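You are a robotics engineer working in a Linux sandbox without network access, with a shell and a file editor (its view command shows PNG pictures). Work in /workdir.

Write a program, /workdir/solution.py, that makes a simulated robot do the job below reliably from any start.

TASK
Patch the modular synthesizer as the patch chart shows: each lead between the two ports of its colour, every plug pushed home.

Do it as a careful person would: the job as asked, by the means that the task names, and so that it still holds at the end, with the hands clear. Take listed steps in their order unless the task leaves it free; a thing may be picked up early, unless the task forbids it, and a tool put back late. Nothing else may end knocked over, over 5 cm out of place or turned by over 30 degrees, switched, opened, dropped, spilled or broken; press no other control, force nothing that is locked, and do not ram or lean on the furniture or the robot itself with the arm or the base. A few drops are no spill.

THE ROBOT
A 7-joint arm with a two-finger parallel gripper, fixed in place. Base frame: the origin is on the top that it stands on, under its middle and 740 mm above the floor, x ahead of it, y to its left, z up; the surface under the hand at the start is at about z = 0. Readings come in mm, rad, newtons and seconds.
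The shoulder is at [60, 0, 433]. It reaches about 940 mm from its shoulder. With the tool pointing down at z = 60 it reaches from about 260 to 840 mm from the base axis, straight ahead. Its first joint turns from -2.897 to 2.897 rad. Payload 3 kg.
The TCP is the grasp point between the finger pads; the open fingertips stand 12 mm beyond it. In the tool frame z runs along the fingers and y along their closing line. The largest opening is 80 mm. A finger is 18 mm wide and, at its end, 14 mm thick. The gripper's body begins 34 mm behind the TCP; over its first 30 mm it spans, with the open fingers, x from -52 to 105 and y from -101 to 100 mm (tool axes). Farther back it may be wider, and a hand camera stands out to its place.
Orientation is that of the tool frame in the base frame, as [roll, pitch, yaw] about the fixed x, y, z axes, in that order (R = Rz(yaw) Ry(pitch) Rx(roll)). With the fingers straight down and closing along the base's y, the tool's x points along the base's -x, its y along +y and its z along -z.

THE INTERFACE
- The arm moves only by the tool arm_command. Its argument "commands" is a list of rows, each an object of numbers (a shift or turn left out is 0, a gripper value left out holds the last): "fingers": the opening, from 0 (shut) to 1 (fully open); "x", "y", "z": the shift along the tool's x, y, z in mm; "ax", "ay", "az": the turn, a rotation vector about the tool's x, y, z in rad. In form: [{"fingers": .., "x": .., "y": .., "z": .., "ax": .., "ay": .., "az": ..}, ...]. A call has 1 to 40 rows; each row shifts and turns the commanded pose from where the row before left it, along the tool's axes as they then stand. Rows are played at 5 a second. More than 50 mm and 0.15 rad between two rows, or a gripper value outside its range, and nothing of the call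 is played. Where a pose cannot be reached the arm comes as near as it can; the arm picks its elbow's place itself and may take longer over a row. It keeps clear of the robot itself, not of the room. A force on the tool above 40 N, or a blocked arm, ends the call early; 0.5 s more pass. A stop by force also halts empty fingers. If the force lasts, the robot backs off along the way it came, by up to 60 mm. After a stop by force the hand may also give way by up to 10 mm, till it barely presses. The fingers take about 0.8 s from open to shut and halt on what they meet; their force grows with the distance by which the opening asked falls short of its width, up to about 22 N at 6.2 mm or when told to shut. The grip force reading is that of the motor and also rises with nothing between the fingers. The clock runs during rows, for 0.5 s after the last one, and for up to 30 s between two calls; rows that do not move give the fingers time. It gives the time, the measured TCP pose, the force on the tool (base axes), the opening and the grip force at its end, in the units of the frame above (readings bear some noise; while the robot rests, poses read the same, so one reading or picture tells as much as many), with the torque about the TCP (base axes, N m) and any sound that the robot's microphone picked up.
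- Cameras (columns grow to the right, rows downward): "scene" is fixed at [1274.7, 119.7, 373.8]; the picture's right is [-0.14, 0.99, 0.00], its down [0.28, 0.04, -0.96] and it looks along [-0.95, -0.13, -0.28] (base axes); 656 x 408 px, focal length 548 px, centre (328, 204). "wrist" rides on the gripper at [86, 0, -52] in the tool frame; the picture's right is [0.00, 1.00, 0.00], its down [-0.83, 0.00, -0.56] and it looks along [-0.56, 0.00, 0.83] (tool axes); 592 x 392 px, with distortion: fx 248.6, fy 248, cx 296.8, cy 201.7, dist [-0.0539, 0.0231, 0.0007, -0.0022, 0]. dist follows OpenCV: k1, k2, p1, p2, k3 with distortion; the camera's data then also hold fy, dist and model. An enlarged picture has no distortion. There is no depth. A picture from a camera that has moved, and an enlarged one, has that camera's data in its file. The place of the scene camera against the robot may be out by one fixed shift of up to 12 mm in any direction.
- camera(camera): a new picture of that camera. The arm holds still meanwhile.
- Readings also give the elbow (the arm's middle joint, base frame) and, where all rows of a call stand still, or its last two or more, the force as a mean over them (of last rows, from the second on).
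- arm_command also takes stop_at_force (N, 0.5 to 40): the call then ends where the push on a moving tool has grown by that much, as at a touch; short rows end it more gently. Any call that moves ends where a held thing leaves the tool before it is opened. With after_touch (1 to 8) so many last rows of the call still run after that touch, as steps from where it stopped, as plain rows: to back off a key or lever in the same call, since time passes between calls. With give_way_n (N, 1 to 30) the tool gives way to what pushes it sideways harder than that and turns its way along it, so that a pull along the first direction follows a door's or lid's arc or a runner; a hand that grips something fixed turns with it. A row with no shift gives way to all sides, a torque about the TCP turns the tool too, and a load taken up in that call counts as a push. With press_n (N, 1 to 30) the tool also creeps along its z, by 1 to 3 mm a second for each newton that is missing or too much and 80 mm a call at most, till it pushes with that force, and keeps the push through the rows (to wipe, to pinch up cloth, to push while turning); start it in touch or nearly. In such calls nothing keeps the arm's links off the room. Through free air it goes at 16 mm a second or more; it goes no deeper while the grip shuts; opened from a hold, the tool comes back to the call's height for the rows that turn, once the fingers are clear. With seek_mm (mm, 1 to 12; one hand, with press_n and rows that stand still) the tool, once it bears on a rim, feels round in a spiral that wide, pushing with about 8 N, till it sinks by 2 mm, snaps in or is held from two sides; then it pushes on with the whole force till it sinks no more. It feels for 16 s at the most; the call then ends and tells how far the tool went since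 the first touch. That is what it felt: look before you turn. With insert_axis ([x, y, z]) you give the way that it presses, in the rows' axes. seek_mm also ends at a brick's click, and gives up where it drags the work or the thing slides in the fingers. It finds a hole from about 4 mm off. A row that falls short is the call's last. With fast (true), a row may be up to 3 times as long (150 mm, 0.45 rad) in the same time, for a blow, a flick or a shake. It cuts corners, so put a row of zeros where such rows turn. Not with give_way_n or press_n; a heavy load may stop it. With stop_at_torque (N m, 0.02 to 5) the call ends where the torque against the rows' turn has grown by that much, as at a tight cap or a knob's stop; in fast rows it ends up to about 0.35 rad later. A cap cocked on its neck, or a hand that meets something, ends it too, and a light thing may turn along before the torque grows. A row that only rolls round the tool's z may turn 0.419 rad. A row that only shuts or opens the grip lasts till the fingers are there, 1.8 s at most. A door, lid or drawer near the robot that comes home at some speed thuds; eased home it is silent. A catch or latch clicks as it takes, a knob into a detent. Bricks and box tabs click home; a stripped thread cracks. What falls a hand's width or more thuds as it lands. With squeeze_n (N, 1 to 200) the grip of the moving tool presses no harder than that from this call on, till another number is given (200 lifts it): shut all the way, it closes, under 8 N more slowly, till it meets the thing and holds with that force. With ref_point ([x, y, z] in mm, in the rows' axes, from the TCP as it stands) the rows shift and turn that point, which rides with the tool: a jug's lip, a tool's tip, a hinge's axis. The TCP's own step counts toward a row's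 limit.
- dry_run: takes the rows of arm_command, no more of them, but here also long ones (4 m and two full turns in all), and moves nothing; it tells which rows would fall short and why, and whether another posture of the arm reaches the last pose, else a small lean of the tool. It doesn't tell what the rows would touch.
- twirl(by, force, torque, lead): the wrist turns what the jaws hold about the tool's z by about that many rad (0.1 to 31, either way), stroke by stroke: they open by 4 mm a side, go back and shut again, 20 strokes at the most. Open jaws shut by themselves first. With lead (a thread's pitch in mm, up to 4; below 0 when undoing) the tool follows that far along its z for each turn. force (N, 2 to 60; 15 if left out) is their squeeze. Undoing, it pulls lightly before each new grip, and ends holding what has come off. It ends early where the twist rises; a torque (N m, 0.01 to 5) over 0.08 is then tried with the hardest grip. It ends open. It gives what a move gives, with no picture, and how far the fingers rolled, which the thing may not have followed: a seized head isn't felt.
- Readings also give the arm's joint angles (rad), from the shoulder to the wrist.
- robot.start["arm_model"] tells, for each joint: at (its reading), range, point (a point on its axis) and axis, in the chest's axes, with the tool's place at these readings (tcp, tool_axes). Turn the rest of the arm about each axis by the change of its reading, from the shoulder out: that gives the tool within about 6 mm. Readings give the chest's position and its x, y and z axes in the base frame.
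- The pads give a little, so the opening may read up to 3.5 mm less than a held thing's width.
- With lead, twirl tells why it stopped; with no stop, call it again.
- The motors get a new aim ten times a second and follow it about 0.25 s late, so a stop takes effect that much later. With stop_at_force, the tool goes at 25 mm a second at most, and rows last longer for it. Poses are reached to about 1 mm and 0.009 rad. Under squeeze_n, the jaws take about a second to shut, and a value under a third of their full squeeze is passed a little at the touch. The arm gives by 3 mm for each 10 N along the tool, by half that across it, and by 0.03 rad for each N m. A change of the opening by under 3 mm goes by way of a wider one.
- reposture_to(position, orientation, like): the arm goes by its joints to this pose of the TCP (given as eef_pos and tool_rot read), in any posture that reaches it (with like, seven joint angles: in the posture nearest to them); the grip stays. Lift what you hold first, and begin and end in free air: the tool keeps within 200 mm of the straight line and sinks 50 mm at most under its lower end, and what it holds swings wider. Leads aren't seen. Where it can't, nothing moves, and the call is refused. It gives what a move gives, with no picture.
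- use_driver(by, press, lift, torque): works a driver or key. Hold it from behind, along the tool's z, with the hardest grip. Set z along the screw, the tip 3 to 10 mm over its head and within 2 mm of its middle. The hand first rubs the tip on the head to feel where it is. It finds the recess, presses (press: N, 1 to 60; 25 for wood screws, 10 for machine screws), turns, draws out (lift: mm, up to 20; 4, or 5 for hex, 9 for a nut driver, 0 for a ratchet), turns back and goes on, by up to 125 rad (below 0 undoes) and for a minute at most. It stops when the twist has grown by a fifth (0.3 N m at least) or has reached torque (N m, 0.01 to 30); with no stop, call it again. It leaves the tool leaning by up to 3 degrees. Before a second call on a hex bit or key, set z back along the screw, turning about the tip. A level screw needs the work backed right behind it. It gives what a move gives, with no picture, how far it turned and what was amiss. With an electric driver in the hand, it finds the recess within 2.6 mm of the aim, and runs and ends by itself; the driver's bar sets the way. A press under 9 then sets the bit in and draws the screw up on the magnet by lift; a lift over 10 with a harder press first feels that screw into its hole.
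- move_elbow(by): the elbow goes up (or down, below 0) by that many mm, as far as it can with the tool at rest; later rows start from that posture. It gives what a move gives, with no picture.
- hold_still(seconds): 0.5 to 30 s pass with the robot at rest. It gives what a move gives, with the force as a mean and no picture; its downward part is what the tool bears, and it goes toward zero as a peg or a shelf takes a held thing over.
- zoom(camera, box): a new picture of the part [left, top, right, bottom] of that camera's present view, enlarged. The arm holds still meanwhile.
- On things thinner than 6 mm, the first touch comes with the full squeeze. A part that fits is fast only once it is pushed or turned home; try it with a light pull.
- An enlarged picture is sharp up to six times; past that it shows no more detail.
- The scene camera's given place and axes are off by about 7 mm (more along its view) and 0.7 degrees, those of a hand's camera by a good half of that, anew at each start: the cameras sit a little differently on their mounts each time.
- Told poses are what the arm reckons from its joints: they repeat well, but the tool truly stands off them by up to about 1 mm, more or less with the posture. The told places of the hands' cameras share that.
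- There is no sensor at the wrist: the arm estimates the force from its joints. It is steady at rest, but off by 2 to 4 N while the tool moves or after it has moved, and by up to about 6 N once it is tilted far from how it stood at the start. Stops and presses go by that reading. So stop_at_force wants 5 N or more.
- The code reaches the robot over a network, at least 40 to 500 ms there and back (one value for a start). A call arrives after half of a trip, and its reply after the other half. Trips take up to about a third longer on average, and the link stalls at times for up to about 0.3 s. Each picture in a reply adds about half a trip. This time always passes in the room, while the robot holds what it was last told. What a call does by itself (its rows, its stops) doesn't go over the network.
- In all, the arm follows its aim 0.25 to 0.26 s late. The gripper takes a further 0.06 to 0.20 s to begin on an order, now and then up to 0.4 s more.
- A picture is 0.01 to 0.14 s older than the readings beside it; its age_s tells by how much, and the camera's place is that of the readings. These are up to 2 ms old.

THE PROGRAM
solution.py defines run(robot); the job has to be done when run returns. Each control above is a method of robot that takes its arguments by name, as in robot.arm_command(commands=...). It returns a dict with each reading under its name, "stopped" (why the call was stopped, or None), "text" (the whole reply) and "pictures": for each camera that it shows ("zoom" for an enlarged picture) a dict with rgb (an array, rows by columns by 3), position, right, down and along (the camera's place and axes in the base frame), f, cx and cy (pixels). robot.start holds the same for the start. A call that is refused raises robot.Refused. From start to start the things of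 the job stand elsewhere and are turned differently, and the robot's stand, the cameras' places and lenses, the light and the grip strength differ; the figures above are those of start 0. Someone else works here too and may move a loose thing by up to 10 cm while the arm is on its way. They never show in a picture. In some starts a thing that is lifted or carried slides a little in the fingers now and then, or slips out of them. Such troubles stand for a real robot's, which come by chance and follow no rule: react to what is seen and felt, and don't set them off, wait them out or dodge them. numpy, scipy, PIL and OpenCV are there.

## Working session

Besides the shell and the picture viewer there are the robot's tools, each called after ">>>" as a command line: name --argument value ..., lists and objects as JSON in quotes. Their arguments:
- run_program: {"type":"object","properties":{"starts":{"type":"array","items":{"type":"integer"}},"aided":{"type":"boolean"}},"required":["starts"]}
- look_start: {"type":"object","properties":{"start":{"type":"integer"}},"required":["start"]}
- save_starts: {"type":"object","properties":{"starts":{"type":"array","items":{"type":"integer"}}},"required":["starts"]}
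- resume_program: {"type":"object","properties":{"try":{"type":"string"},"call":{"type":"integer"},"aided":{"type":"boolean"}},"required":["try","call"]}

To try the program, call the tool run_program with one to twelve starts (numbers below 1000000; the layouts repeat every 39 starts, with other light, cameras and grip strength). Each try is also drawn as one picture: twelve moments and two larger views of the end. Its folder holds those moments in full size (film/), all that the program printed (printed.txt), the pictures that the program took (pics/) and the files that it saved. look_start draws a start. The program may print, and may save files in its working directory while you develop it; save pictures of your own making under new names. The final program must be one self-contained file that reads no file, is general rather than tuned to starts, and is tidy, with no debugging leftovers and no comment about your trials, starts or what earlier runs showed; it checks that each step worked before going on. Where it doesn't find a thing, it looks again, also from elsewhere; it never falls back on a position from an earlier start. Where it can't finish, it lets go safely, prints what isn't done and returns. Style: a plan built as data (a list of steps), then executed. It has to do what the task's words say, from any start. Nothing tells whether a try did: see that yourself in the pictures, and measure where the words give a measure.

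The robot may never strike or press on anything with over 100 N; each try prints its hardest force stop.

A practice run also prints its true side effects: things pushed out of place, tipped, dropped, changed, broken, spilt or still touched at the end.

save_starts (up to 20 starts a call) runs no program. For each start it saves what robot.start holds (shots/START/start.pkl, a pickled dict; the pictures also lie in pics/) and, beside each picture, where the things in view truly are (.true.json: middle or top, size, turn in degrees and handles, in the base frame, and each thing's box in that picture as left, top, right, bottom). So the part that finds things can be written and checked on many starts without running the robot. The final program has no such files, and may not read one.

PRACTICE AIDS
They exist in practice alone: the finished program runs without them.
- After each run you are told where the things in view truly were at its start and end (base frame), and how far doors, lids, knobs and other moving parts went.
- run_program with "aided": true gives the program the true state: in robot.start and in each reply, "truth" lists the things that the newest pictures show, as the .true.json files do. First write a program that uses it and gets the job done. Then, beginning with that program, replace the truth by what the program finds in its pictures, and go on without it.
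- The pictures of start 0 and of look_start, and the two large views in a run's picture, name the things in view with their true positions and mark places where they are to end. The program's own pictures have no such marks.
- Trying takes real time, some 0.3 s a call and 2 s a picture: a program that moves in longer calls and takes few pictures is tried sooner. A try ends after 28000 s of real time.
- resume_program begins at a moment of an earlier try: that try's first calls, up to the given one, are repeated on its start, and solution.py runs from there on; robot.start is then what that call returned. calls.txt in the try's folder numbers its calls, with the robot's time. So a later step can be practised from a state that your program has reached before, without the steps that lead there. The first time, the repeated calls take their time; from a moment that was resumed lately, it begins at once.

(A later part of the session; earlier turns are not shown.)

```bash
cd /workdir && ls && ls dev | head -100 && wc -l src/* solution.py && cat dev/build.sh
```

```text
dev
pics
runs
shots
solution.py
src
start0
view
aims.py
arch.py
bad.pkl
base.py
build.sh
cal0.pkl
col.py
e1.py
e10.py
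e11.py
e2.py
e3.py
e4.py
e5.py
e6.py
e7.py
e8.py
e9.py
ed.py
geo.py
hooks.py
k2.py
k3.py
k4.py
k5.py
k6.py
k7.py
kin.py
lay.py
lint.py
log.sh
looks.py
mock.py
mont.py
odd.sh
offline.py
pics.py
quiet.py
replay.py
src_v1
src_v10
src_v11
src_v12
src_v13a
src_v2
src_v3
src_v4
src_v5
src_v6
src_v7
src_v8
src_v9
sum.sh
sv0.pkl
sv10.pkl
sv13.pkl
sv6.pkl
t1.py
t10.py
t11.py
t12.py
t13.py
t14.py
t15.py
t16.py
t17.py
t18.py
t19.py
t2.py
t20.py
t21.py
t22.py
t23.py
t24.py
t25.py
t26.py
t27.py
t28.py
t29.py
t3.py
t30.py
t31.py
t32.py
t33.py
t34.py
t35.py
t36.py
t37.py
t38.py
t4.py
t5.py
t6.py
t7.py
t8.py
t9.py
twist.py
variants.py
   200 src/a_geometry.py
   235 src/b_panel.py
   236 src/c_plugs.py
   325 src/d_arm.py
   412 src/e_plan.py
   563 src/f_job.py
  1923 solution.py
  3894 total
#!/bin/bash
# dev/build.sh dev "snap names" [run_folder call] | final
cd /workdir
if [ "$1" = final ]; then cat src/[a-z]_*.py | grep -v '#DEV$' > solution.py
else cat src/[a-z]_*.py dev/hooks.py > solution.py; echo "SNAPS = '$2'.split()" >> solution.py
 if [ -n "$3" ]; then echo "RESUME = ('$3', $4)" >> solution.py; else echo "RESUME = None" >> solution.py; fi; fi
python3 -c "import ast;ast.parse(open('solution.py').read())" && wc -l solution.py
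```

```bash
cd /workdir && cp -r src dev/src_v13 && cat src/a_geometry.py src/b_panel.py
```

```text
"""Patch a modular synthesizer as its patch chart shows.

The wrist camera finds the panel, calibrates itself on the jacks and reads the chart. The plan
is then one step for each plug: find it, grip its barrel aslant, measure it in the fingers and
press it into its jack. Lengths are in mm and angles in rad unless a name says otherwise.
"""
import contextlib
import heapq
import itertools
from collections import Counter, defaultdict, namedtuple
from functools import partial

import cv2
import numpy as np
from scipy.ndimage import map_coordinates
from scipy.optimize import least_squares, linear_sum_assignment
from scipy.sparse.csgraph import connected_components, dijkstra
from scipy.spatial.transform import Rotation

UP = np.array([0.0, 0.0, 1.0])

# The chart's card, measured from the middle of the knobs in its drawing, with the stand behind it.
CARD_LOW, CARD_HIGH = np.array([-215.0, -260.0, -160.0]), np.array([215.0, 60.0, 2.0])

# The synthesizer in its own frame: x along the modules, y towards the knobs, z = 0 on the panel.
COLUMNS, COLUMN_PITCH, ROW_PITCH = 6, 55.0, 38.0
FRONT, BACK = 0, 1
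KNOB_Y, KNOB_RADIUS, KNOB_HEIGHT = 64.0, 10.0, 12.0
CASE_LOW, CASE_HIGH = np.array([-179.0, -41.0, -60.0]), np.array([179.0, 83.0, 1.0])
CHEEK_BOXES = (((-181, -43, -60), (-169, 85, 4)), ((169, -43, -60), (181, 85, 4)))
PANEL_HEIGHT, MAT_THICKNESS, MAT_FRONT = 57.0, 11.0, -240.0
SHELF_LOW, SHELF_HIGH = np.array([-1500.0, 280.0, 585.0]), np.array([1500.0, 600.0, 1500.0])  # over the bench's back

# A plug: metal tip, coloured barrel, tapering strain relief.
TIP_LENGTH, BARREL_LENGTH, BARREL_RADIUS, BODY_LENGTH = 14.0, 26.0, 5.45, 36.0
TIP_RADIUS, RELIEF_RADII = 1.75, (3.8, 2.75)
GRIP_SPOT = 17.0  # how far behind the barrel's front the pads hold it

# Hue range in degrees at middling brightness, and least saturation, after white balance.
COLOURS = {"red": (-14, 7, 0.42), "orange": (9, 26, 0.53), "yellow": (39, 62, 0.48),
           "green": (95, 170, 0.25), "blue": (198, 240, 0.30), "purple": (247, 310, 0.25)}

CABLE_LENGTH, ABOVE_LEADS = 245.0, 225.0

# The hand as boxes in the tool frame, each from its low to its high corner.
OPENING, FINGER_CORNER = 29.0, np.array([9.0, 12.0])
FINGER_BOXES = np.array([[(-9, y, -37), (9, y + 14, 12)] for y in (OPENING / 2, -OPENING / 2 - 14)])
BODY_BOXES = np.array([[(x0, -half, z0), (x1, half, z1)] for x0, x1, half, z0, z1 in (
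    (-20, 20, 101, -66, -37), (-31, 31, 101, -100, -66), (-52, -29, 18, -89, -50), (31, 80, 15, -100, -80),
    (78, 102, 15, -90, -57), (100, 114, 15, -82, -66), (-42, 42, 42, -260, -100))])
SPAN_BOXES = np.vstack([BODY_BOXES, [[FINGER_BOXES[1, 0], FINGER_BOXES[0, 1]]]])  # with the gap between the fingers
# The robot's stand in the base frame: plate, pedestal with the first link, and pole.
STAND_BOXES = (((-200, -120, 66), (147, 218, 101)), ((-200, -110, 0), (135, 110, 260)),
               ((-175, 150, 0), (-95, 230, 1500)))
WRIST_LENGTH, HUB_HEIGHT, STRAIGHT_ELBOW = 207.0, 350.0, 0.65

Port = namedtuple("Port", "column row")
Plug = namedtuple("Plug", "front axis")  # middle of the barrel's front face; direction of the tip
PORTS = [Port(column, row) for column in range(COLUMNS) for row in (FRONT, BACK)]


class Setback(Exception):
    """Something didn't go as meant; the step may be tried again."""


# ---------------------------------------------------------------- geometry

def unit(vector):
    return np.asarray(vector, float) / np.linalg.norm(vector)


def turn(rotation_vector):
    return Rotation.from_rotvec(rotation_vector).as_matrix()


def turn_of(matrix):
    return Rotation.from_matrix(matrix).as_rotvec()


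def cheapest(options):
    """The best of some pairs of a cost and a choice."""
    return min(options, key=lambda option: option[0])


def azimuth(vector):
    return np.arctan2(vector[1], vector[0])


def level(angle):
    return np.array([np.cos(angle), np.sin(angle), 0.0])


def wrapped(angle, low=-np.pi):
    return (angle - low) % (2 * np.pi) + low


def axes_from(z, x):
    """Right-handed axes with this z, and x as near to the given one as can be."""
    z = unit(z)
    x = unit(x - z * np.dot(x, z))
    return np.column_stack([x, np.cross(z, x), z])


class Pose(namedtuple("Pose", "at axes")):
    """A rigid frame."""

    def __matmul__(self, other):
        return Pose(self.place(other.at), self.axes @ other.axes)

    def inverse(self):
        return Pose(-self.at @ self.axes, self.axes.T)

    def place(self, points):
        return self.at + np.asarray(points, float) @ self.axes.T

    def local(self, points):
        return (np.asarray(points, float) - self.at) @ self.axes

    def shifted(self, by):
        return Pose(self.at + by, self.axes)

    def at_height(self, z):
        return self.shifted(UP * (z - self.at[2]))

    def carry(self, plug):
        return Plug(self.place(plug.front), self.axes @ plug.axis)


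def distances(points, others):
    """From each of the points to each of the others."""
    return np.linalg.norm(np.reshape(points, (-1, 1, 3)) - np.reshape(others, (1, -1, 3)), axis=-1)


def between(start, goal, share=0.5):
    return Pose(start.at + (goal.at - start.at) * share, turn(turn_of(goal.axes @ start.axes.T) * share) @ start.axes)


def jack_spot(port):
    return np.array([(port.column - (COLUMNS - 1) / 2) * COLUMN_PITCH, (port.row - 0.5) * ROW_PITCH, 0])


def knob_spots():
    return np.array([[jack_spot(Port(column, BACK))[0], KNOB_Y, 0] for column in range(COLUMNS)])


def tip_of(plug):
    return plug.front + plug.axis * TIP_LENGTH


def middle_of(plug):
    return plug.front - plug.axis * BARREL_LENGTH / 2


class View:
    """A picture of the wrist camera with its lens model."""

    def __init__(self, picture, correction=np.zeros(6)):
        left, _, right = np.linalg.svd(np.column_stack([picture[k] for k in ("right", "down", "along")]))
        self.rgb = picture["rgb"]
        self.told = Pose(np.array(picture["position"], float), left @ right)
        self.focal = np.array([picture["f"], picture.get("fy", picture["f"])], float)
        self.centre = np.array([picture["cx"], picture["cy"]], float) - 0.5
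        self.distortion = np.array(picture.get("dist", np.zeros(5)), float)
        self.correct(correction)

    def correct(self, correction):
        """Apply the error of the camera's mount: a shift and a turn in the camera's axes."""
        self.pose = self.told @ Pose(correction[:3], turn(correction[3:]))

    def project(self, points):
        """Pixels and depths of base-frame points."""
        seen = self.pose.local(points)
        depth = np.maximum(seen[..., 2], 1.0)
        x, y = seen[..., 0] / depth, seen[..., 1] / depth
        k1, k2, p1, p2, k3 = self.distortion
        r2 = np.minimum(x * x + y * y, 3.0)
        gain = 1 + r2 * (k1 + r2 * (k2 + r2 * k3))
        bent = np.stack([x * gain + 2 * p1 * x * y + p2 * (r2 + 2 * x * x),
                         y * gain + 2 * p2 * x * y + p1 * (r2 + 2 * y * y)], -1)
        return bent * self.focal + self.centre, depth

    def shows(self, pixels):
        """Which pixels lie in the picture, and not on the shut fingers at its lower edge."""
        x, y = np.moveaxis((pixels - self.centre) / self.focal, -1, 0)
        on_fingers = (y > 0.31) & (np.abs(x) < 0.65 * y - 0.05)
        return ((pixels > 1) & (pixels < np.array(self.rgb.shape[1::-1]) - 2)).all(-1) & ~on_fingers

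    def rays(self, pixels):
        flat = ((np.asarray(pixels, float) - self.centre) / self.focal).reshape(-1, 1, 2)
        flat = cv2.undistortPoints(flat, np.eye(3), self.distortion).reshape(-1, 2)
        rays = np.column_stack([flat, np.ones(len(flat))]) @ self.pose.axes.T
        return rays / np.linalg.norm(rays, axis=1, keepdims=True)

    def flatten(self, plane, xs, ys):
        """The picture as it would look painted on the xy plane of that frame."""
        x, y = np.meshgrid(xs, ys)
        pixels = self.project(plane.place(np.stack([x, y, 0 * x], -1)))[0].astype(np.float32)
        return cv2.remap(self.rgb, pixels[..., 0], pixels[..., 1], cv2.INTER_CUBIC)


# ---------------------------------------------------------------- panel and chart

def disc_match(image, radius, margin, step, ring=False):
    """For each pixel, how much it looks like the middle of a dark disc."""
    half = int(round((radius + margin) / step))
    r = np.hypot(*np.mgrid[-half:half + 1, -half:half + 1]) * step
    template = np.clip((r - radius) / step + 0.5, 0, 1) + (0.5 * ((r > 2) & (r < 2.8)) if ring else 0)
    grey = image.astype(np.float32).mean(2)
    match = cv2.matchTemplate(grey, cv2.GaussianBlur(template.astype(np.float32), (0, 0), 1), cv2.TM_CCOEFF_NORMED)
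    contrast = cv2.GaussianBlur(grey, (0, 0), half) - cv2.GaussianBlur(grey, (0, 0), half / 3)
    return np.where(contrast > 2, np.pad(np.nan_to_num(match), half), 0).astype(np.float32)


def match_panel(view):
    """Score and frame of the best match of the panel's pattern of jacks and knobs."""
    step, reach = 2.0, 100
    xs = np.arange(-1000, 1000, step)
    flat = view.flatten(Pose(UP * PANEL_HEIGHT, np.eye(3)), xs, xs)
    jacks = cv2.dilate(np.maximum(disc_match(flat, 6.5, 4, step), 0), np.ones((3, 3)))
    knobs = cv2.dilate(np.maximum(disc_match(flat, KNOB_RADIUS + 1, 5, step), 0), np.ones((7, 7)))
    rows, columns = np.nonzero(cv2.blur((jacks > 0.6).astype(np.float32), (81, 81)) > 0.015)
    inside = (np.minimum(rows, columns) >= reach) & (np.maximum(rows, columns) < len(xs) - reach)
    rows, columns = rows[inside], columns[inside]
    parts = [(jacks, jack_spot(port)) for port in PORTS] + [(knobs, spot) for spot in knob_spots()]
    best = (0.0, None)
    for yaw in np.radians(np.arange(0, 360, 2)) if len(rows) else []:
        axes, score = turn(UP * yaw), 0
        for response, spot in parts:
            dx, dy, _ = np.round(axes @ spot / step).astype(int)
            score = score + response[rows + dy, columns + dx] / len(parts)
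        k = np.argmax(score)
        if score[k] > best[0]:
            best = (score[k], Pose(np.array([xs[columns[k]], xs[rows[k]], PANEL_HEIGHT]), axes))
    return best


def sight_jacks(view, panel, reach):
    """The pixel of each empty jack that shows within `reach` of where it is expected."""
    step, sightings = 0.5, {}
    span = np.arange(-reach - 9, reach + 9.1, step)
    for port in PORTS:
        plane = panel.shifted(panel.axes @ jack_spot(port))
        if not view.shows(view.project(plane.at)[0]):
            continue
        match = disc_match(view.flatten(plane, span, span), 6.5, 2, step, ring=True)
        row, column = np.unravel_index(np.argmax(match), match.shape)
        if match[row, column] > 0.78 and max(abs(span[row]), abs(span[column])) < reach:
            weight = np.maximum(match[row - 2:row + 3, column - 2:column + 3] - match[row, column] + 0.08, 0)
            x = weight.sum(0) @ span[column - 2:column + 3] / weight.sum()
            y = weight.sum(1) @ span[row - 2:row + 3] / weight.sum()
            sightings[port] = view.project(plane.place([x, y, 0]))[0]
    return sightings


def align_jacks(views, panel):
    """The panel shifted to where the views show its jacks best; a first match may be a whole column off."""
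    step, corner = 2, np.array([230, 66])
    xs, ys = (np.arange(-size, size + 1, step) for size in corner)
    matches = [disc_match(view.flatten(panel, xs, ys), 6.5, 4, step) for view in views]
    response = sum(cv2.dilate(np.maximum(match, 0), np.ones((3, 3))) for match in matches)
    shifts = np.array(list(itertools.product(range(-76, 77, step), range(-28, 29, step), [0])))
    spots = np.round(((shifts[:, None] + [jack_spot(port) for port in PORTS])[..., :2] + corner) / step).astype(int)
    return panel.shifted(panel.axes @ shifts[np.argmax(response[spots[..., 1], spots[..., 0]].sum(1))])


def adjust_panel(views, panel, correction, reach):
    """Fit the panel's frame and the camera's mount error to the jacks in all the views."""
    sightings = [(view, sight_jacks(view, panel, reach)) for view in views]
    sightings = [(view, seen) for view, seen in sightings if len(seen) >= 3]
    if len(sightings) < 3:
        raise Setback("too few jacks show")

    def misfit(x):
        frame = Pose(x[6:9], turn(UP * x[9]))
        errors = []
        for view, seen in sightings:
            view.correct(x[:6])
            pixels = view.project(frame.place([jack_spot(port) for port in seen]))[0]
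            errors.append((pixels - list(seen.values())).ravel() / 0.3)
        return np.concatenate(errors + [x[:3] / 4, x[3:6] / 0.01])

    start = np.r_[correction, panel.at, azimuth(panel.axes[:, 0])]
    fit = least_squares(misfit, start, loss="soft_l1", x_scale=[1] * 3 + [0.005] * 3 + [1] * 3 + [0.005])
    trace("adjust", [len(s) for _, s in sightings], fit.x[:3], fit.x[3:6] * 1000, fit.x[6:], np.median(np.abs(fit.fun)))  #DEV
    if np.median(np.abs(fit.fun)) > 2:
        raise Setback("the views of the panel disagree")
    for view in views:
        view.correct(fit.x[:6])
    return Pose(fit.x[6:9], turn(UP * fit.x[9])), fit.x[:6]


def panel_print(views, panel, margin=0):
    """The panel's print at 1 mm a pixel, with a margin round it: local contrast where no lead hides it."""
    xs, ys = (np.arange(CASE_LOW[k] + 8 - margin, CASE_HIGH[k] - 7 + margin) for k in (0, 1))
    total, count = np.zeros((2, len(ys), len(xs)), np.float32)
    for view in views:
        flat = view.flatten(panel, xs, ys).astype(np.float32)
        plain = (np.ptp(flat, axis=2) < 0.3 * flat.max(2) + 10) & (flat.max(2) > 0)
        plain = cv2.erode(plain.astype(np.float32), np.ones((3, 3)))
        grey = np.log(flat.mean(2) + 30) * plain
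        surround = cv2.GaussianBlur(grey, (0, 0), 5) / (cv2.GaussianBlur(plain, (0, 0), 5) + 1e-3)
        total, count = total + (grey - surround) * plain, count + plain
    return total / np.maximum(count, 2)


def follow_panel(views, panel, known_print):
    """The panel's frame where its print shows now, which may be some way from where it was."""
    wide, best = cv2.GaussianBlur(panel_print(views, panel, 130), (0, 0), 1.2), (0.0, None)
    known_print = cv2.GaussianBlur(known_print, (0, 0), 1.2)
    corner = CASE_LOW[:2] + 8
    for yaw in np.radians(np.arange(-36, 36.1, 1.5)):
        axes = turn(UP * yaw)[:2, :2]
        warp = np.column_stack([axes, (axes - np.eye(2)) @ (corner - 130)])
        turned = cv2.warpAffine(wide, warp, wide.shape[::-1], flags=cv2.WARP_INVERSE_MAP | cv2.INTER_LINEAR)
        _, score, _, spot = cv2.minMaxLoc(cv2.matchTemplate(turned, known_print, cv2.TM_CCORR_NORMED))
        if score > best[0]:
            best = (score, np.column_stack([axes, warp @ [*spot, 1]]).astype(np.float32))
    trace("follow", best[0])  #DEV
    if best[0] < 0.4:
        raise Setback("the synthesizer doesn't show where it stood")
    warp = best[1]
    with contextlib.suppress(cv2.error):
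        warp = cv2.findTransformECC(known_print, wide, warp.copy(), cv2.MOTION_EUCLIDEAN)[1]
    return panel @ Pose(np.r_[warp @ [*-corner, 1] + corner - 130, 0], turn(UP * np.arctan2(warp[1, 0], warp[0, 0])))


def white_gains(views, panel):
    """The colour cast, from the grey of the panel."""
    pixels = np.vstack([view.flatten(panel, np.arange(-150, 150, 5), np.arange(-30, 50, 5)).reshape(-1, 3)
                        for view in views]).astype(float)
    pixels = pixels[(pixels.min(1) > 70) & (pixels.max(1) < 245)]
    return np.median(pixels / pixels.mean(1, keepdims=True), 0)


def balanced_hsv(rgb, gains):
    return cv2.split(cv2.cvtColor((rgb / gains / 255).astype(np.float32), cv2.COLOR_RGB2HSV))


def colour_field(rgb, colour, gains, highlight_area):
    """Each pixel's distance from the edge of that colour's patches, positive inside them."""
    hue, saturation, value = balanced_hsv(rgb, gains)
    low, high, least = COLOURS[colour]
    glare = np.clip((rgb[..., 0] - 235.0) / 15, 0, 1)  # where red is clipped, warm colours look paler and yellower
    hue = hue - 15 * (value - 0.6) - 2 * glare  # in shade they look redder
    mask = ((hue - low) % 360 < high - low) & (saturation + 0.12 * glare > least) & (saturation * value > 0.065)
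    # A plug's glaring side can't be told from wood, so it counts only beside such a patch and on pale ground.
    glaring = (glare > 0.7) & ((hue - low) % 360 < high - low + 11) & (saturation > max(least - 0.2, 0.3))
    disc = cv2.getStructuringElement(cv2.MORPH_ELLIPSE, (35, 35))
    beside = cv2.dilate(cv2.medianBlur(mask.astype(np.uint8), 5), disc) > 0
    pale_ground = cv2.blur((saturation > 0.28).astype(np.float32), (81, 81)) < 0.55
    mask |= glaring & beside & pale_ground
    mask = cv2.medianBlur(cv2.morphologyEx(mask.astype(np.uint8), cv2.MORPH_CLOSE, np.ones((3, 3))), 3)
    _, labels, stats, _ = cv2.connectedComponentsWithStats(1 - mask, connectivity=4)
    mask[stats[labels, cv2.CC_STAT_AREA] < highlight_area] = 1
    inside, outside = (np.minimum(cv2.distanceTransform(m, cv2.DIST_L2, cv2.DIST_MASK_PRECISE), 500)
                       for m in (mask, 1 - mask))
    return np.where(mask, inside - 0.5, 0.5 - outside)


def peaks(field, least, spacing):
    """Columns and rows of the field's local maxima, highest first."""
    rows, columns = np.nonzero((field >= least) & (field == cv2.dilate(field, np.ones((3, 3)))))
    found = []
    for k in np.argsort(-field[rows, columns])[:3000]:
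        if all(np.hypot(columns[k] - x, rows[k] - y) > spacing for x, y in found):
            found.append((columns[k], rows[k]))
            if len(found) == 80:
                break
    return np.array(found, int).reshape(-1, 2)


def find_chart(views, panel):
    """The frame of the card behind the synthesizer: x along it, y up it, z out of its face."""
    sift, points = cv2.SIFT_create(contrastThreshold=0.02), []
    features = [sift.detectAndCompute(cv2.cvtColor(view.rgb, cv2.COLOR_RGB2GRAY), None) for view in views]
    for i, j in itertools.combinations(range(len(views)), 2):
        pairs = [m for m, n in cv2.BFMatcher().knnMatch(features[i][1], features[j][1], k=2)
                 if m.distance < 0.8 * n.distance]
        if not pairs:
            continue
        a = views[i].rays([features[i][0][m.queryIdx].pt for m in pairs])
        b = views[j].rays([features[j][0][m.trainIdx].pt for m in pairs])
        base, normal = views[j].pose.at - views[i].pose.at, np.cross(a, b)
        size = np.maximum(np.linalg.norm(normal, axis=1), 1e-6)
        reach = (np.cross(base, b) * normal).sum(1) / size ** 2
        meet = (np.abs(normal @ base) / size < 3) & (reach > 100) & (reach < 800)
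        points += list(views[i].pose.at + a[meet] * reach[meet, None])
    points = np.array([p for p in points if 20 < p[2] < 400 and panel.local(p)[1] > CASE_HIGH[1] + 10])
    if len(points) < 20:
        raise Setback("no chart shows behind the synthesizer")
    best, random = np.zeros(len(points), bool), np.random.default_rng(0)
    for _ in range(400):
        p, q, r = points[random.choice(len(points), 3, replace=False)]
        normal = np.cross(q - p, r - p)
        on_plane = np.abs((points - p) @ normal) < 3 * np.linalg.norm(normal)
        best = on_plane if on_plane.sum() > best.sum() else best
    if best.sum() < 15:
        raise Setback("the chart's face wasn't found")
    middle = points[best].mean(0)
    normal = np.linalg.svd(points[best] - middle, full_matrices=False)[2][2]
    normal *= np.sign(normal @ (views[0].pose.at - middle))
    trace("chart", len(points), best.sum(), panel.local(middle), normal @ panel.axes)  #DEV
    return Pose(middle, axes_from(normal, np.cross(UP, normal)))


def read_chart(view, chart, gains):
    """The two ports of each colour, and the card's frame moved to the middle of the drawing's row of knobs."""
    xs, ys = np.arange(-320, 320), np.arange(-200, 220)
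    flat = view.flatten(chart, xs, ys)
    dark = disc_match(flat, 10.5, 5, 1)
    knobs = peaks(np.where(np.ptp(flat, axis=2) < 45, dark, 0).astype(np.float32), 0.7, 20)
    lines = [knobs[np.abs(knobs[:, 1] - y) < 8] for y in knobs[:, 1]]
    lines = [line[np.argsort(line[:, 0])] for line in lines if len(line) == COLUMNS]
    lines = [line for line in lines if np.ptp(np.diff(line[:, 0])) < 8]
    if not lines:
        raise Setback("the chart's row of knobs doesn't show")
    knob_x, knob_y = lines[0][:, 0], int(lines[0][:, 1].mean())
    hue, saturation, _ = balanced_hsv(cv2.blur(flat, (5, 5)), gains)
    # The two rows of ports are the first heights below the knobs at which every column is coloured.
    coloured = cv2.erode(saturation, np.ones((7, 7)))[:knob_y, knob_x].min(1)
    rows = sorted(y for _, y in peaks(coloured[:, None], max(0.17, 0.6 * coloured.max()), 20))[-2:]
    if len(rows) < 2:
        raise Setback("the chart's ports don't show")
    # Each colour is due to two ports.
    hues = [hue[rows[port.row], knob_x[port.column]] for port in PORTS]
    middles = [(low + high) / 2 for low, high, _ in COLOURS.values()]
    misses = np.abs(wrapped(np.radians(np.subtract.outer(np.repeat(middles, 2), hues))))
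    slots, chosen = linear_sum_assignment(misses ** 2)
    trace("read", knob_y - np.array(rows), coloured[rows], hue[rows][:, knob_x].round(), misses[slots, chosen].max())  #DEV
    if misses[slots, chosen].max() > 0.55:
        raise Setback("the chart's colours couldn't be told apart")
    patch = {colour: tuple(PORTS[k] for k in sorted(pair)) for colour, pair in zip(COLOURS, chosen.reshape(-1, 2))}
    return patch, chart.shifted(chart.axes @ [xs[0] + knob_x.mean(), ys[knob_y], 0])
```

```bash
cd /workdir && cat src/c_plugs.py
```

```text
# ---------------------------------------------------------------- plugs

class Silhouette:
    """One colour's patches in one view."""

    def __init__(self, view, colour, gains):
        self.view = view
        doubled = cv2.resize(view.rgb, None, fx=2, fy=2, interpolation=cv2.INTER_CUBIC)
        field = colour_field(doubled, colour, gains, (view.focal[0] / 10) ** 2)
        self.field = cv2.GaussianBlur(field, (0, 0), 0.8) / 2

    def inset(self, points):
        """How far inside the patches the points appear, in mm at their own distance."""
        pixels, depth = self.view.project(points)
        spots = np.moveaxis(pixels[..., ::-1] * 2 + 0.5, -1, 0)
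        return map_coordinates(self.field, spots, order=1, mode="nearest") * depth / self.view.focal[0]

    def seen_inset(self, points):
        """The same, but not a number where the view doesn't show the points."""
        return np.where(self.view.shows(self.view.project(points)[0]), self.inset(points), np.nan)

    def sight_lines(self, spots, step):
        """For each of these places in the field, a row of points along its ray."""
        return self.view.pose.at + self.view.rays((spots - 0.5) / 2)[:, None] * np.arange(60, 500, step)[:, None]


def find_cable(silhouettes, wanted):
    """Points on the lead: where the middle of a thin patch in one view falls on such patches in the others."""
    found = [np.zeros((0, 3))]
    for silhouette in silhouettes:
        field = silhouette.field
        spots = np.argwhere((field > 0.2) & (field < 12) & (field > cv2.dilate(field, np.ones((3, 3))) - 0.2))
        if len(spots):
            spots = spots[np.unique(spots // 10, axis=0, return_index=True)[1]]
            points = silhouette.sight_lines(spots[::1 + len(spots) // 400, ::-1], 2)
            insets = np.array([other.seen_inset(points) for other in silhouettes])
            hits, misses = ((insets > -0.3) & (insets < 7)).sum(0), (insets < -1).sum(0)
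            score = hits - misses + np.nansum(np.clip(insets, -1, 2), 0) / 100
            score *= wanted(points) & (hits >= 3 + misses)
            found.append(points[np.arange(len(points)), score.argmax(1)][score.max(1) > 0])
    points = np.vstack(found)
    points = points[np.unique(points // 6, axis=0, return_index=True)[1]]
    return points[(distances(points, points) < 12).sum(1) > 2] if len(points) else points


def outline(plug, eye):
    """Points on the plug's outline as seen from `eye`, and which of them aren't hidden by the barrel."""
    sight = eye - middle_of(plug)
    facing = unit(sight) @ plug.axis
    across = sight - plug.axis * (sight @ plug.axis)
    near = unit(across)
    side = np.cross(plug.axis, near)
    back = np.r_[np.linspace(1.5, BARREL_LENGTH - 2, 8), BARREL_LENGTH + np.array([3, 5.5, 8])]
    radius = np.where(back < BARREL_LENGTH, BARREL_RADIUS, np.interp(back, [BARREL_LENGTH, BODY_LENGTH], RELIEF_RADII))
    lean = np.minimum(radius / np.linalg.norm(across), 0.9)
    middles = plug.front - np.outer(back, plug.axis) + np.outer(radius * lean, near)
    widths = np.outer(radius * np.sqrt(1 - lean ** 2), side)
    bulge = -np.sign((eye - plug.front) @ plug.axis)
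    rim = [plug.front + BARREL_RADIUS * (bulge * np.cos(a) * near + np.sin(a) * side)
           for a in (-0.9, -0.7, -0.5, 0.5, 0.7, 0.9)]
    clear = (back < BARREL_LENGTH) | ((back - BARREL_LENGTH) * np.sqrt(1 - facing ** 2) > 4.5 * abs(facing) + 1)
    return np.vstack([middles + widths, middles - widths, rim]), np.r_[clear, clear, [True] * len(rim)]


def nudged(plug, x):
    """The plug shifted by x[:3] and turned about its middle by x[3:6]."""
    axis = turn(x[3:6]) @ plug.axis
    return Plug(middle_of(plug) + x[:3] + axis * BARREL_LENGTH / 2, axis)


def fit_plug(silhouettes, plug):
    """Fit the plug's outline to the views. Also gives the share of the outline that matches in each."""
    def errors(guess):
        result = []
        for silhouette in silhouettes:
            points, clear = outline(guess, silhouette.view.pose.at)
            result.append(np.where(clear, silhouette.seen_inset(points), np.nan))
        return np.array(result)

    def misfit(x):
        return np.r_[np.nan_to_num(errors(nudged(plug, x)) - x[6]).ravel(), x[:3] / 30, x[3:6] / 2, x[6] * 3]

    x = np.zeros(7)
    for scale in (1.5, 0.4):
        x = least_squares(misfit, x + 1e-3, loss="cauchy", f_scale=scale, x_scale=[1] * 3 + [0.07] * 3 + [1],
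                          max_nfev=25).x
    error = np.abs(errors(nudged(plug, x)) - x[6])
    return nudged(plug, x), (error < 0.9).sum(1) / np.maximum(np.isfinite(error).sum(1), 15)


def sphere_directions(count):
    k = np.arange(count) + 0.5
    z = 1 - 2 * k / count
    return np.column_stack([np.sqrt(1 - z * z) * np.cos(2.39996 * k), np.sqrt(1 - z * z) * np.sin(2.39996 * k), z])


def thickness_at(points, silhouettes):
    """How many views show each point, and its least and greatest inset; of several views, one may mislead."""
    insets = np.sort([silhouette.seen_inset(points) for silhouette in silhouettes], axis=0)
    count = np.isfinite(insets).sum(0)
    greatest = np.take_along_axis(insets, np.maximum(count - 2, 0)[None], 0)[0]
    return count, np.where(count > 3, insets[1], insets[0]), greatest


def profile_misfit(fronts, axes, silhouettes):
    """How far the thickness along each of these plugs is from a plug's, with nothing ahead and the cable behind."""
    backs = np.array([-6, -3, 0, 3, 7, 13, 19, 23, 30, 35, 42])
    profile = np.array([-3, -3, 0, 2.7, 4.7, 4.7, 4.7, 4.7, 3, 2.4, 1.7])
    count, least, _ = thickness_at(fronts[..., None, :] - axes[..., None, :] * backs[:, None], silhouettes)
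    return np.where(count > 1, np.abs(np.clip(least, -3, 4.7) - profile), 2.5).sum(-1)


def plug_at(seed, silhouettes, wanted):
    """The plug that fits best round this point, if any fits well."""
    axes = sphere_directions(600)
    fronts = seed + axes[:, None] * np.arange(4, 24, 3)[:, None]
    misfits, fits = profile_misfit(fronts, axes[:, None], silhouettes), []
    while len(fits) < 4 and misfits.min() < 20:
        a, s = np.unravel_index(np.argmin(misfits), misfits.shape)
        plug, shares = fit_plug(silhouettes, Plug(fronts[a, s], axes[a]))
        misfit = profile_misfit(*plug, silhouettes)
        trace("  cand", seed, plug.front, plug.axis, shares, misfits[a, s], misfit)  #DEV
        spine = plug.front - np.outer([-8, 0, BARREL_LENGTH], plug.axis)
        sound = np.sort(shares)[-3:].mean() > 0.7 and misfit < 18 and wanted(spine).all()
        fits.append(((shares.mean() - misfit / 40) * sound, plug))
        misfits[axes @ axes[a] > 0.88] = np.inf
    score, plug = max(fits, key=lambda fit: fit[0], default=(0, None))
    return plug if score > 0 else None


def find_plugs(silhouettes, wanted):
    """The plugs that the views agree on, among the places for which `wanted` holds."""
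    seeds = []
    for silhouette in silhouettes:
        spots = peaks(silhouette.field, 1.8, 10)
        if len(spots):
            points = silhouette.sight_lines(spots, 1.5)
            count, least, greatest = thickness_at(points, silhouettes)
            thick = np.where(wanted(points) & (count > 2) & (greatest < BARREL_RADIUS + 2.5), least, -9)
            seeds += [(t.max(), p[np.argmax(t)]) for t, p in zip(thick, points) if t.max() > 3]
    plugs, tried = [], []
    for _, seed in sorted(seeds, key=lambda item: -item[0]):
        middles = [middle_of(plug) for plug in plugs]
        fresh = (distances(tried, seed) > 9).all() and (distances(middles, seed) > 18).all()
        if fresh and len(tried) < 25:
            tried.append(seed)
            plug = plug_at(seed, silhouettes, wanted)
            if plug and (distances(middles, middle_of(plug)) > 9).all():
                plugs.append(plug)
    return plugs


def rise_in(silhouettes, jack):
    """How far above home a plug stands in the jack: infinite if there is none, and None if the views don't tell."""
    barrel = jack + np.outer([15, 20, 24], UP)
    insets = np.array([silhouette.seen_inset(barrel).max() for silhouette in silhouettes])
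    if (insets < 0).sum() >= 3 and not (insets > 2.5).sum() >= 2:
        return np.inf
    showing = [silhouette for silhouette, inset in zip(silhouettes, insets) if inset > 2.5]
    if len(showing) < 2:
        return None
    fits = [fit_plug(showing, Plug(jack + UP * rise, -UP)) for rise in (0, 6)]
    plug, shares = max(fits, key=lambda fit: fit[1].sum())
    trace("  rise", plug.front - jack, plug.axis, shares)  #DEV
    upright = np.linalg.norm((middle_of(plug) - jack)[:2]) < 3.5 and plug.axis[2] < -0.95
    rise = (plug.front - jack)[2]
    # A cable across the plug's foot makes it look raised; one view of the foot settles that.
    feet = [jack + level(azimuth(silhouette.view.pose.at - jack)) * 4.6 + UP * 2.5 for silhouette in silhouettes]
    foot = np.nanmax([silhouette.seen_inset([spot])[0] for silhouette, spot in zip(silhouettes, feet)] + [-1])
    return rise if upright and np.sort(shares)[-2] > 0.65 and (rise < 2.5 or foot < 0) else None


def plug_edges(plug, eye):
    """Points on the edges of a plug that lies in the xz plane, their outward directions and their weights."""
    sight = unit(eye - middle_of(plug))
    facing, near = sight @ plug.axis, unit((sight - plug.axis * (sight @ plug.axis)) * [1, 0, 1])
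    hidden = BARREL_RADIUS * abs(facing) / np.sqrt(1 - facing ** 2)
    sides = [(along, BARREL_RADIUS) for along in np.linspace(-1.5, 2 - BARREL_LENGTH, 8)]
    sides += [(along, TIP_RADIUS) for along in (2, 5, 8, 11) if facing > 0 or along > hidden + 1]
    sides += [(-BARREL_LENGTH - back, np.interp(back, [0, BODY_LENGTH - BARREL_LENGTH], RELIEF_RADII))
              for back in (2, 5, 8) if facing < 0 or back > hidden + 1]
    edges = [([along, 0, side * radius], [0, 0, side], 0.6) for along, radius in sides for side in (-1, 1)]
    if facing > 0 or TIP_LENGTH > hidden + 3:
        edges.append(([TIP_LENGTH, 0, 0], [1, 0, 0], 2))
    # Where the front face shows, its far rim is the outline and its near rim a faint extra edge.
    face = unit(eye - plug.front) @ plug.axis
    extra = np.interp(face, [0.12, 0.25], [0, 0.7])
    for along, half, weight in ((-BARREL_LENGTH, 1, 1), (0, -1 if face > 0 else 1, 1), (0, 1, extra)):
        for angle in np.linspace(-1.05, 1.05, 7) if half > 0 else (-1.1, -0.8, -0.55, -0.45, 0.55, 0.8, 1.1):
            rim = np.array([0, half * np.cos(angle), np.sin(angle)])
            outwards = half * np.r_[np.sqrt(1 - facing ** 2), -facing * rim[1:]]
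            edges.append((rim * BARREL_RADIUS + [along, 0, 0], outwards, weight))
    points, normals, weights = (np.array(column, float) for column in zip(*edges))
    axes = np.array([plug.axis, near, [0, 1, 0]])
    return plug.front + points @ axes, normals @ axes, weights / (weights.sum() - 4 * extra)


def fit_held(view, hand, held, pressed):
    """The plug between the fingers, in the tool frame, and how well the picture's edges bear it out."""
    eye, logs = hand.local(view.pose.at), np.log(view.rgb.astype(np.float32) + 12)
    near = unit((eye - held.front - held.axis * ((eye - held.front) @ held.axis)) * [1, 0, 1])
    axes = np.array([held.axis, near, [0, 1, 0]])
    # A shift towards the camera barely shows, so it has to be well borne out.
    leeway = np.array([4, 1.2, 1.2] if held.axis[0] > 0 else [0.6, 3, 1.2])

    def turned(angle):
        axis = held.axis * np.cos(angle) + near * np.sin(angle)
        return Plug(held.front + (axis - held.axis) * GRIP_SPOT, axis)

    def sample(image, points):
        pixels = view.project(hand.place(points))[0].astype(np.float32)
        return cv2.remap(image, pixels[..., 0], pixels[..., 1], cv2.INTER_LINEAR, borderMode=cv2.BORDER_REPLICATE)

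    def best_shift(angle, shifts, image, width):
        points, normals, weights = plug_edges(turned(angle), eye)
        inner, outer = (sample(image, points + normals * side * width + (shifts @ axes)[:, None]) for side in (-1, 1))
        contrast = np.linalg.norm(inner - outer, axis=-1)
        oddness = np.hypot(np.linalg.norm(shifts / leeway, axis=1), np.hypot(0.3, min(angle / 0.1, 2.5)))
        scores = (contrast / (contrast + 0.35)) @ weights - (0.02 if pressed else 0.04) * oddness
        return scores.max(), angle, shifts[np.argmax(scores)]

    angle, shift = 0.3 * (held.axis[0] > 0), np.zeros(3)
    for spans, counts, blur, width in (((0.6, 9, 6, 1.2), (21, 23, 15, 5), 2.0, 0.55),
                                       ((0.08, 1.2, 1.2, 0.4), (9, 9, 9, 5), 1.2, 0.3),
                                       ((0.03, 0.4, 0.5, 0.12), (9, 9, 9, 5), 1.0, 0.2)):
        turns, *steps = (np.linspace(-span, span, count) for span, count in zip(spans, counts))
        shifts, image = shift + np.array(list(itertools.product(*steps))), cv2.GaussianBlur(logs, (0, 0), blur)
        fits = [best_shift(angle + by, shifts, image, width) for by in turns]
        score, angle, shift = max(fits, key=lambda fit: fit[0])
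    trace("held", shift, np.degrees(angle), score)  #DEV
    global _edges; _edges = view.project(hand.place(plug_edges(turned(angle), eye)[0] + shift @ axes))[0]  #DEV
    trust = 1 - 0.65 * np.exp(-((shift[1] + angle * (GRIP_SPOT + TIP_LENGTH)) / 4) ** 2)  # small ones are mostly noise
    plug = turned(angle * trust)
    return Plug(plug.front + shift * [1, trust, 0] @ axes, plug.axis), score
```

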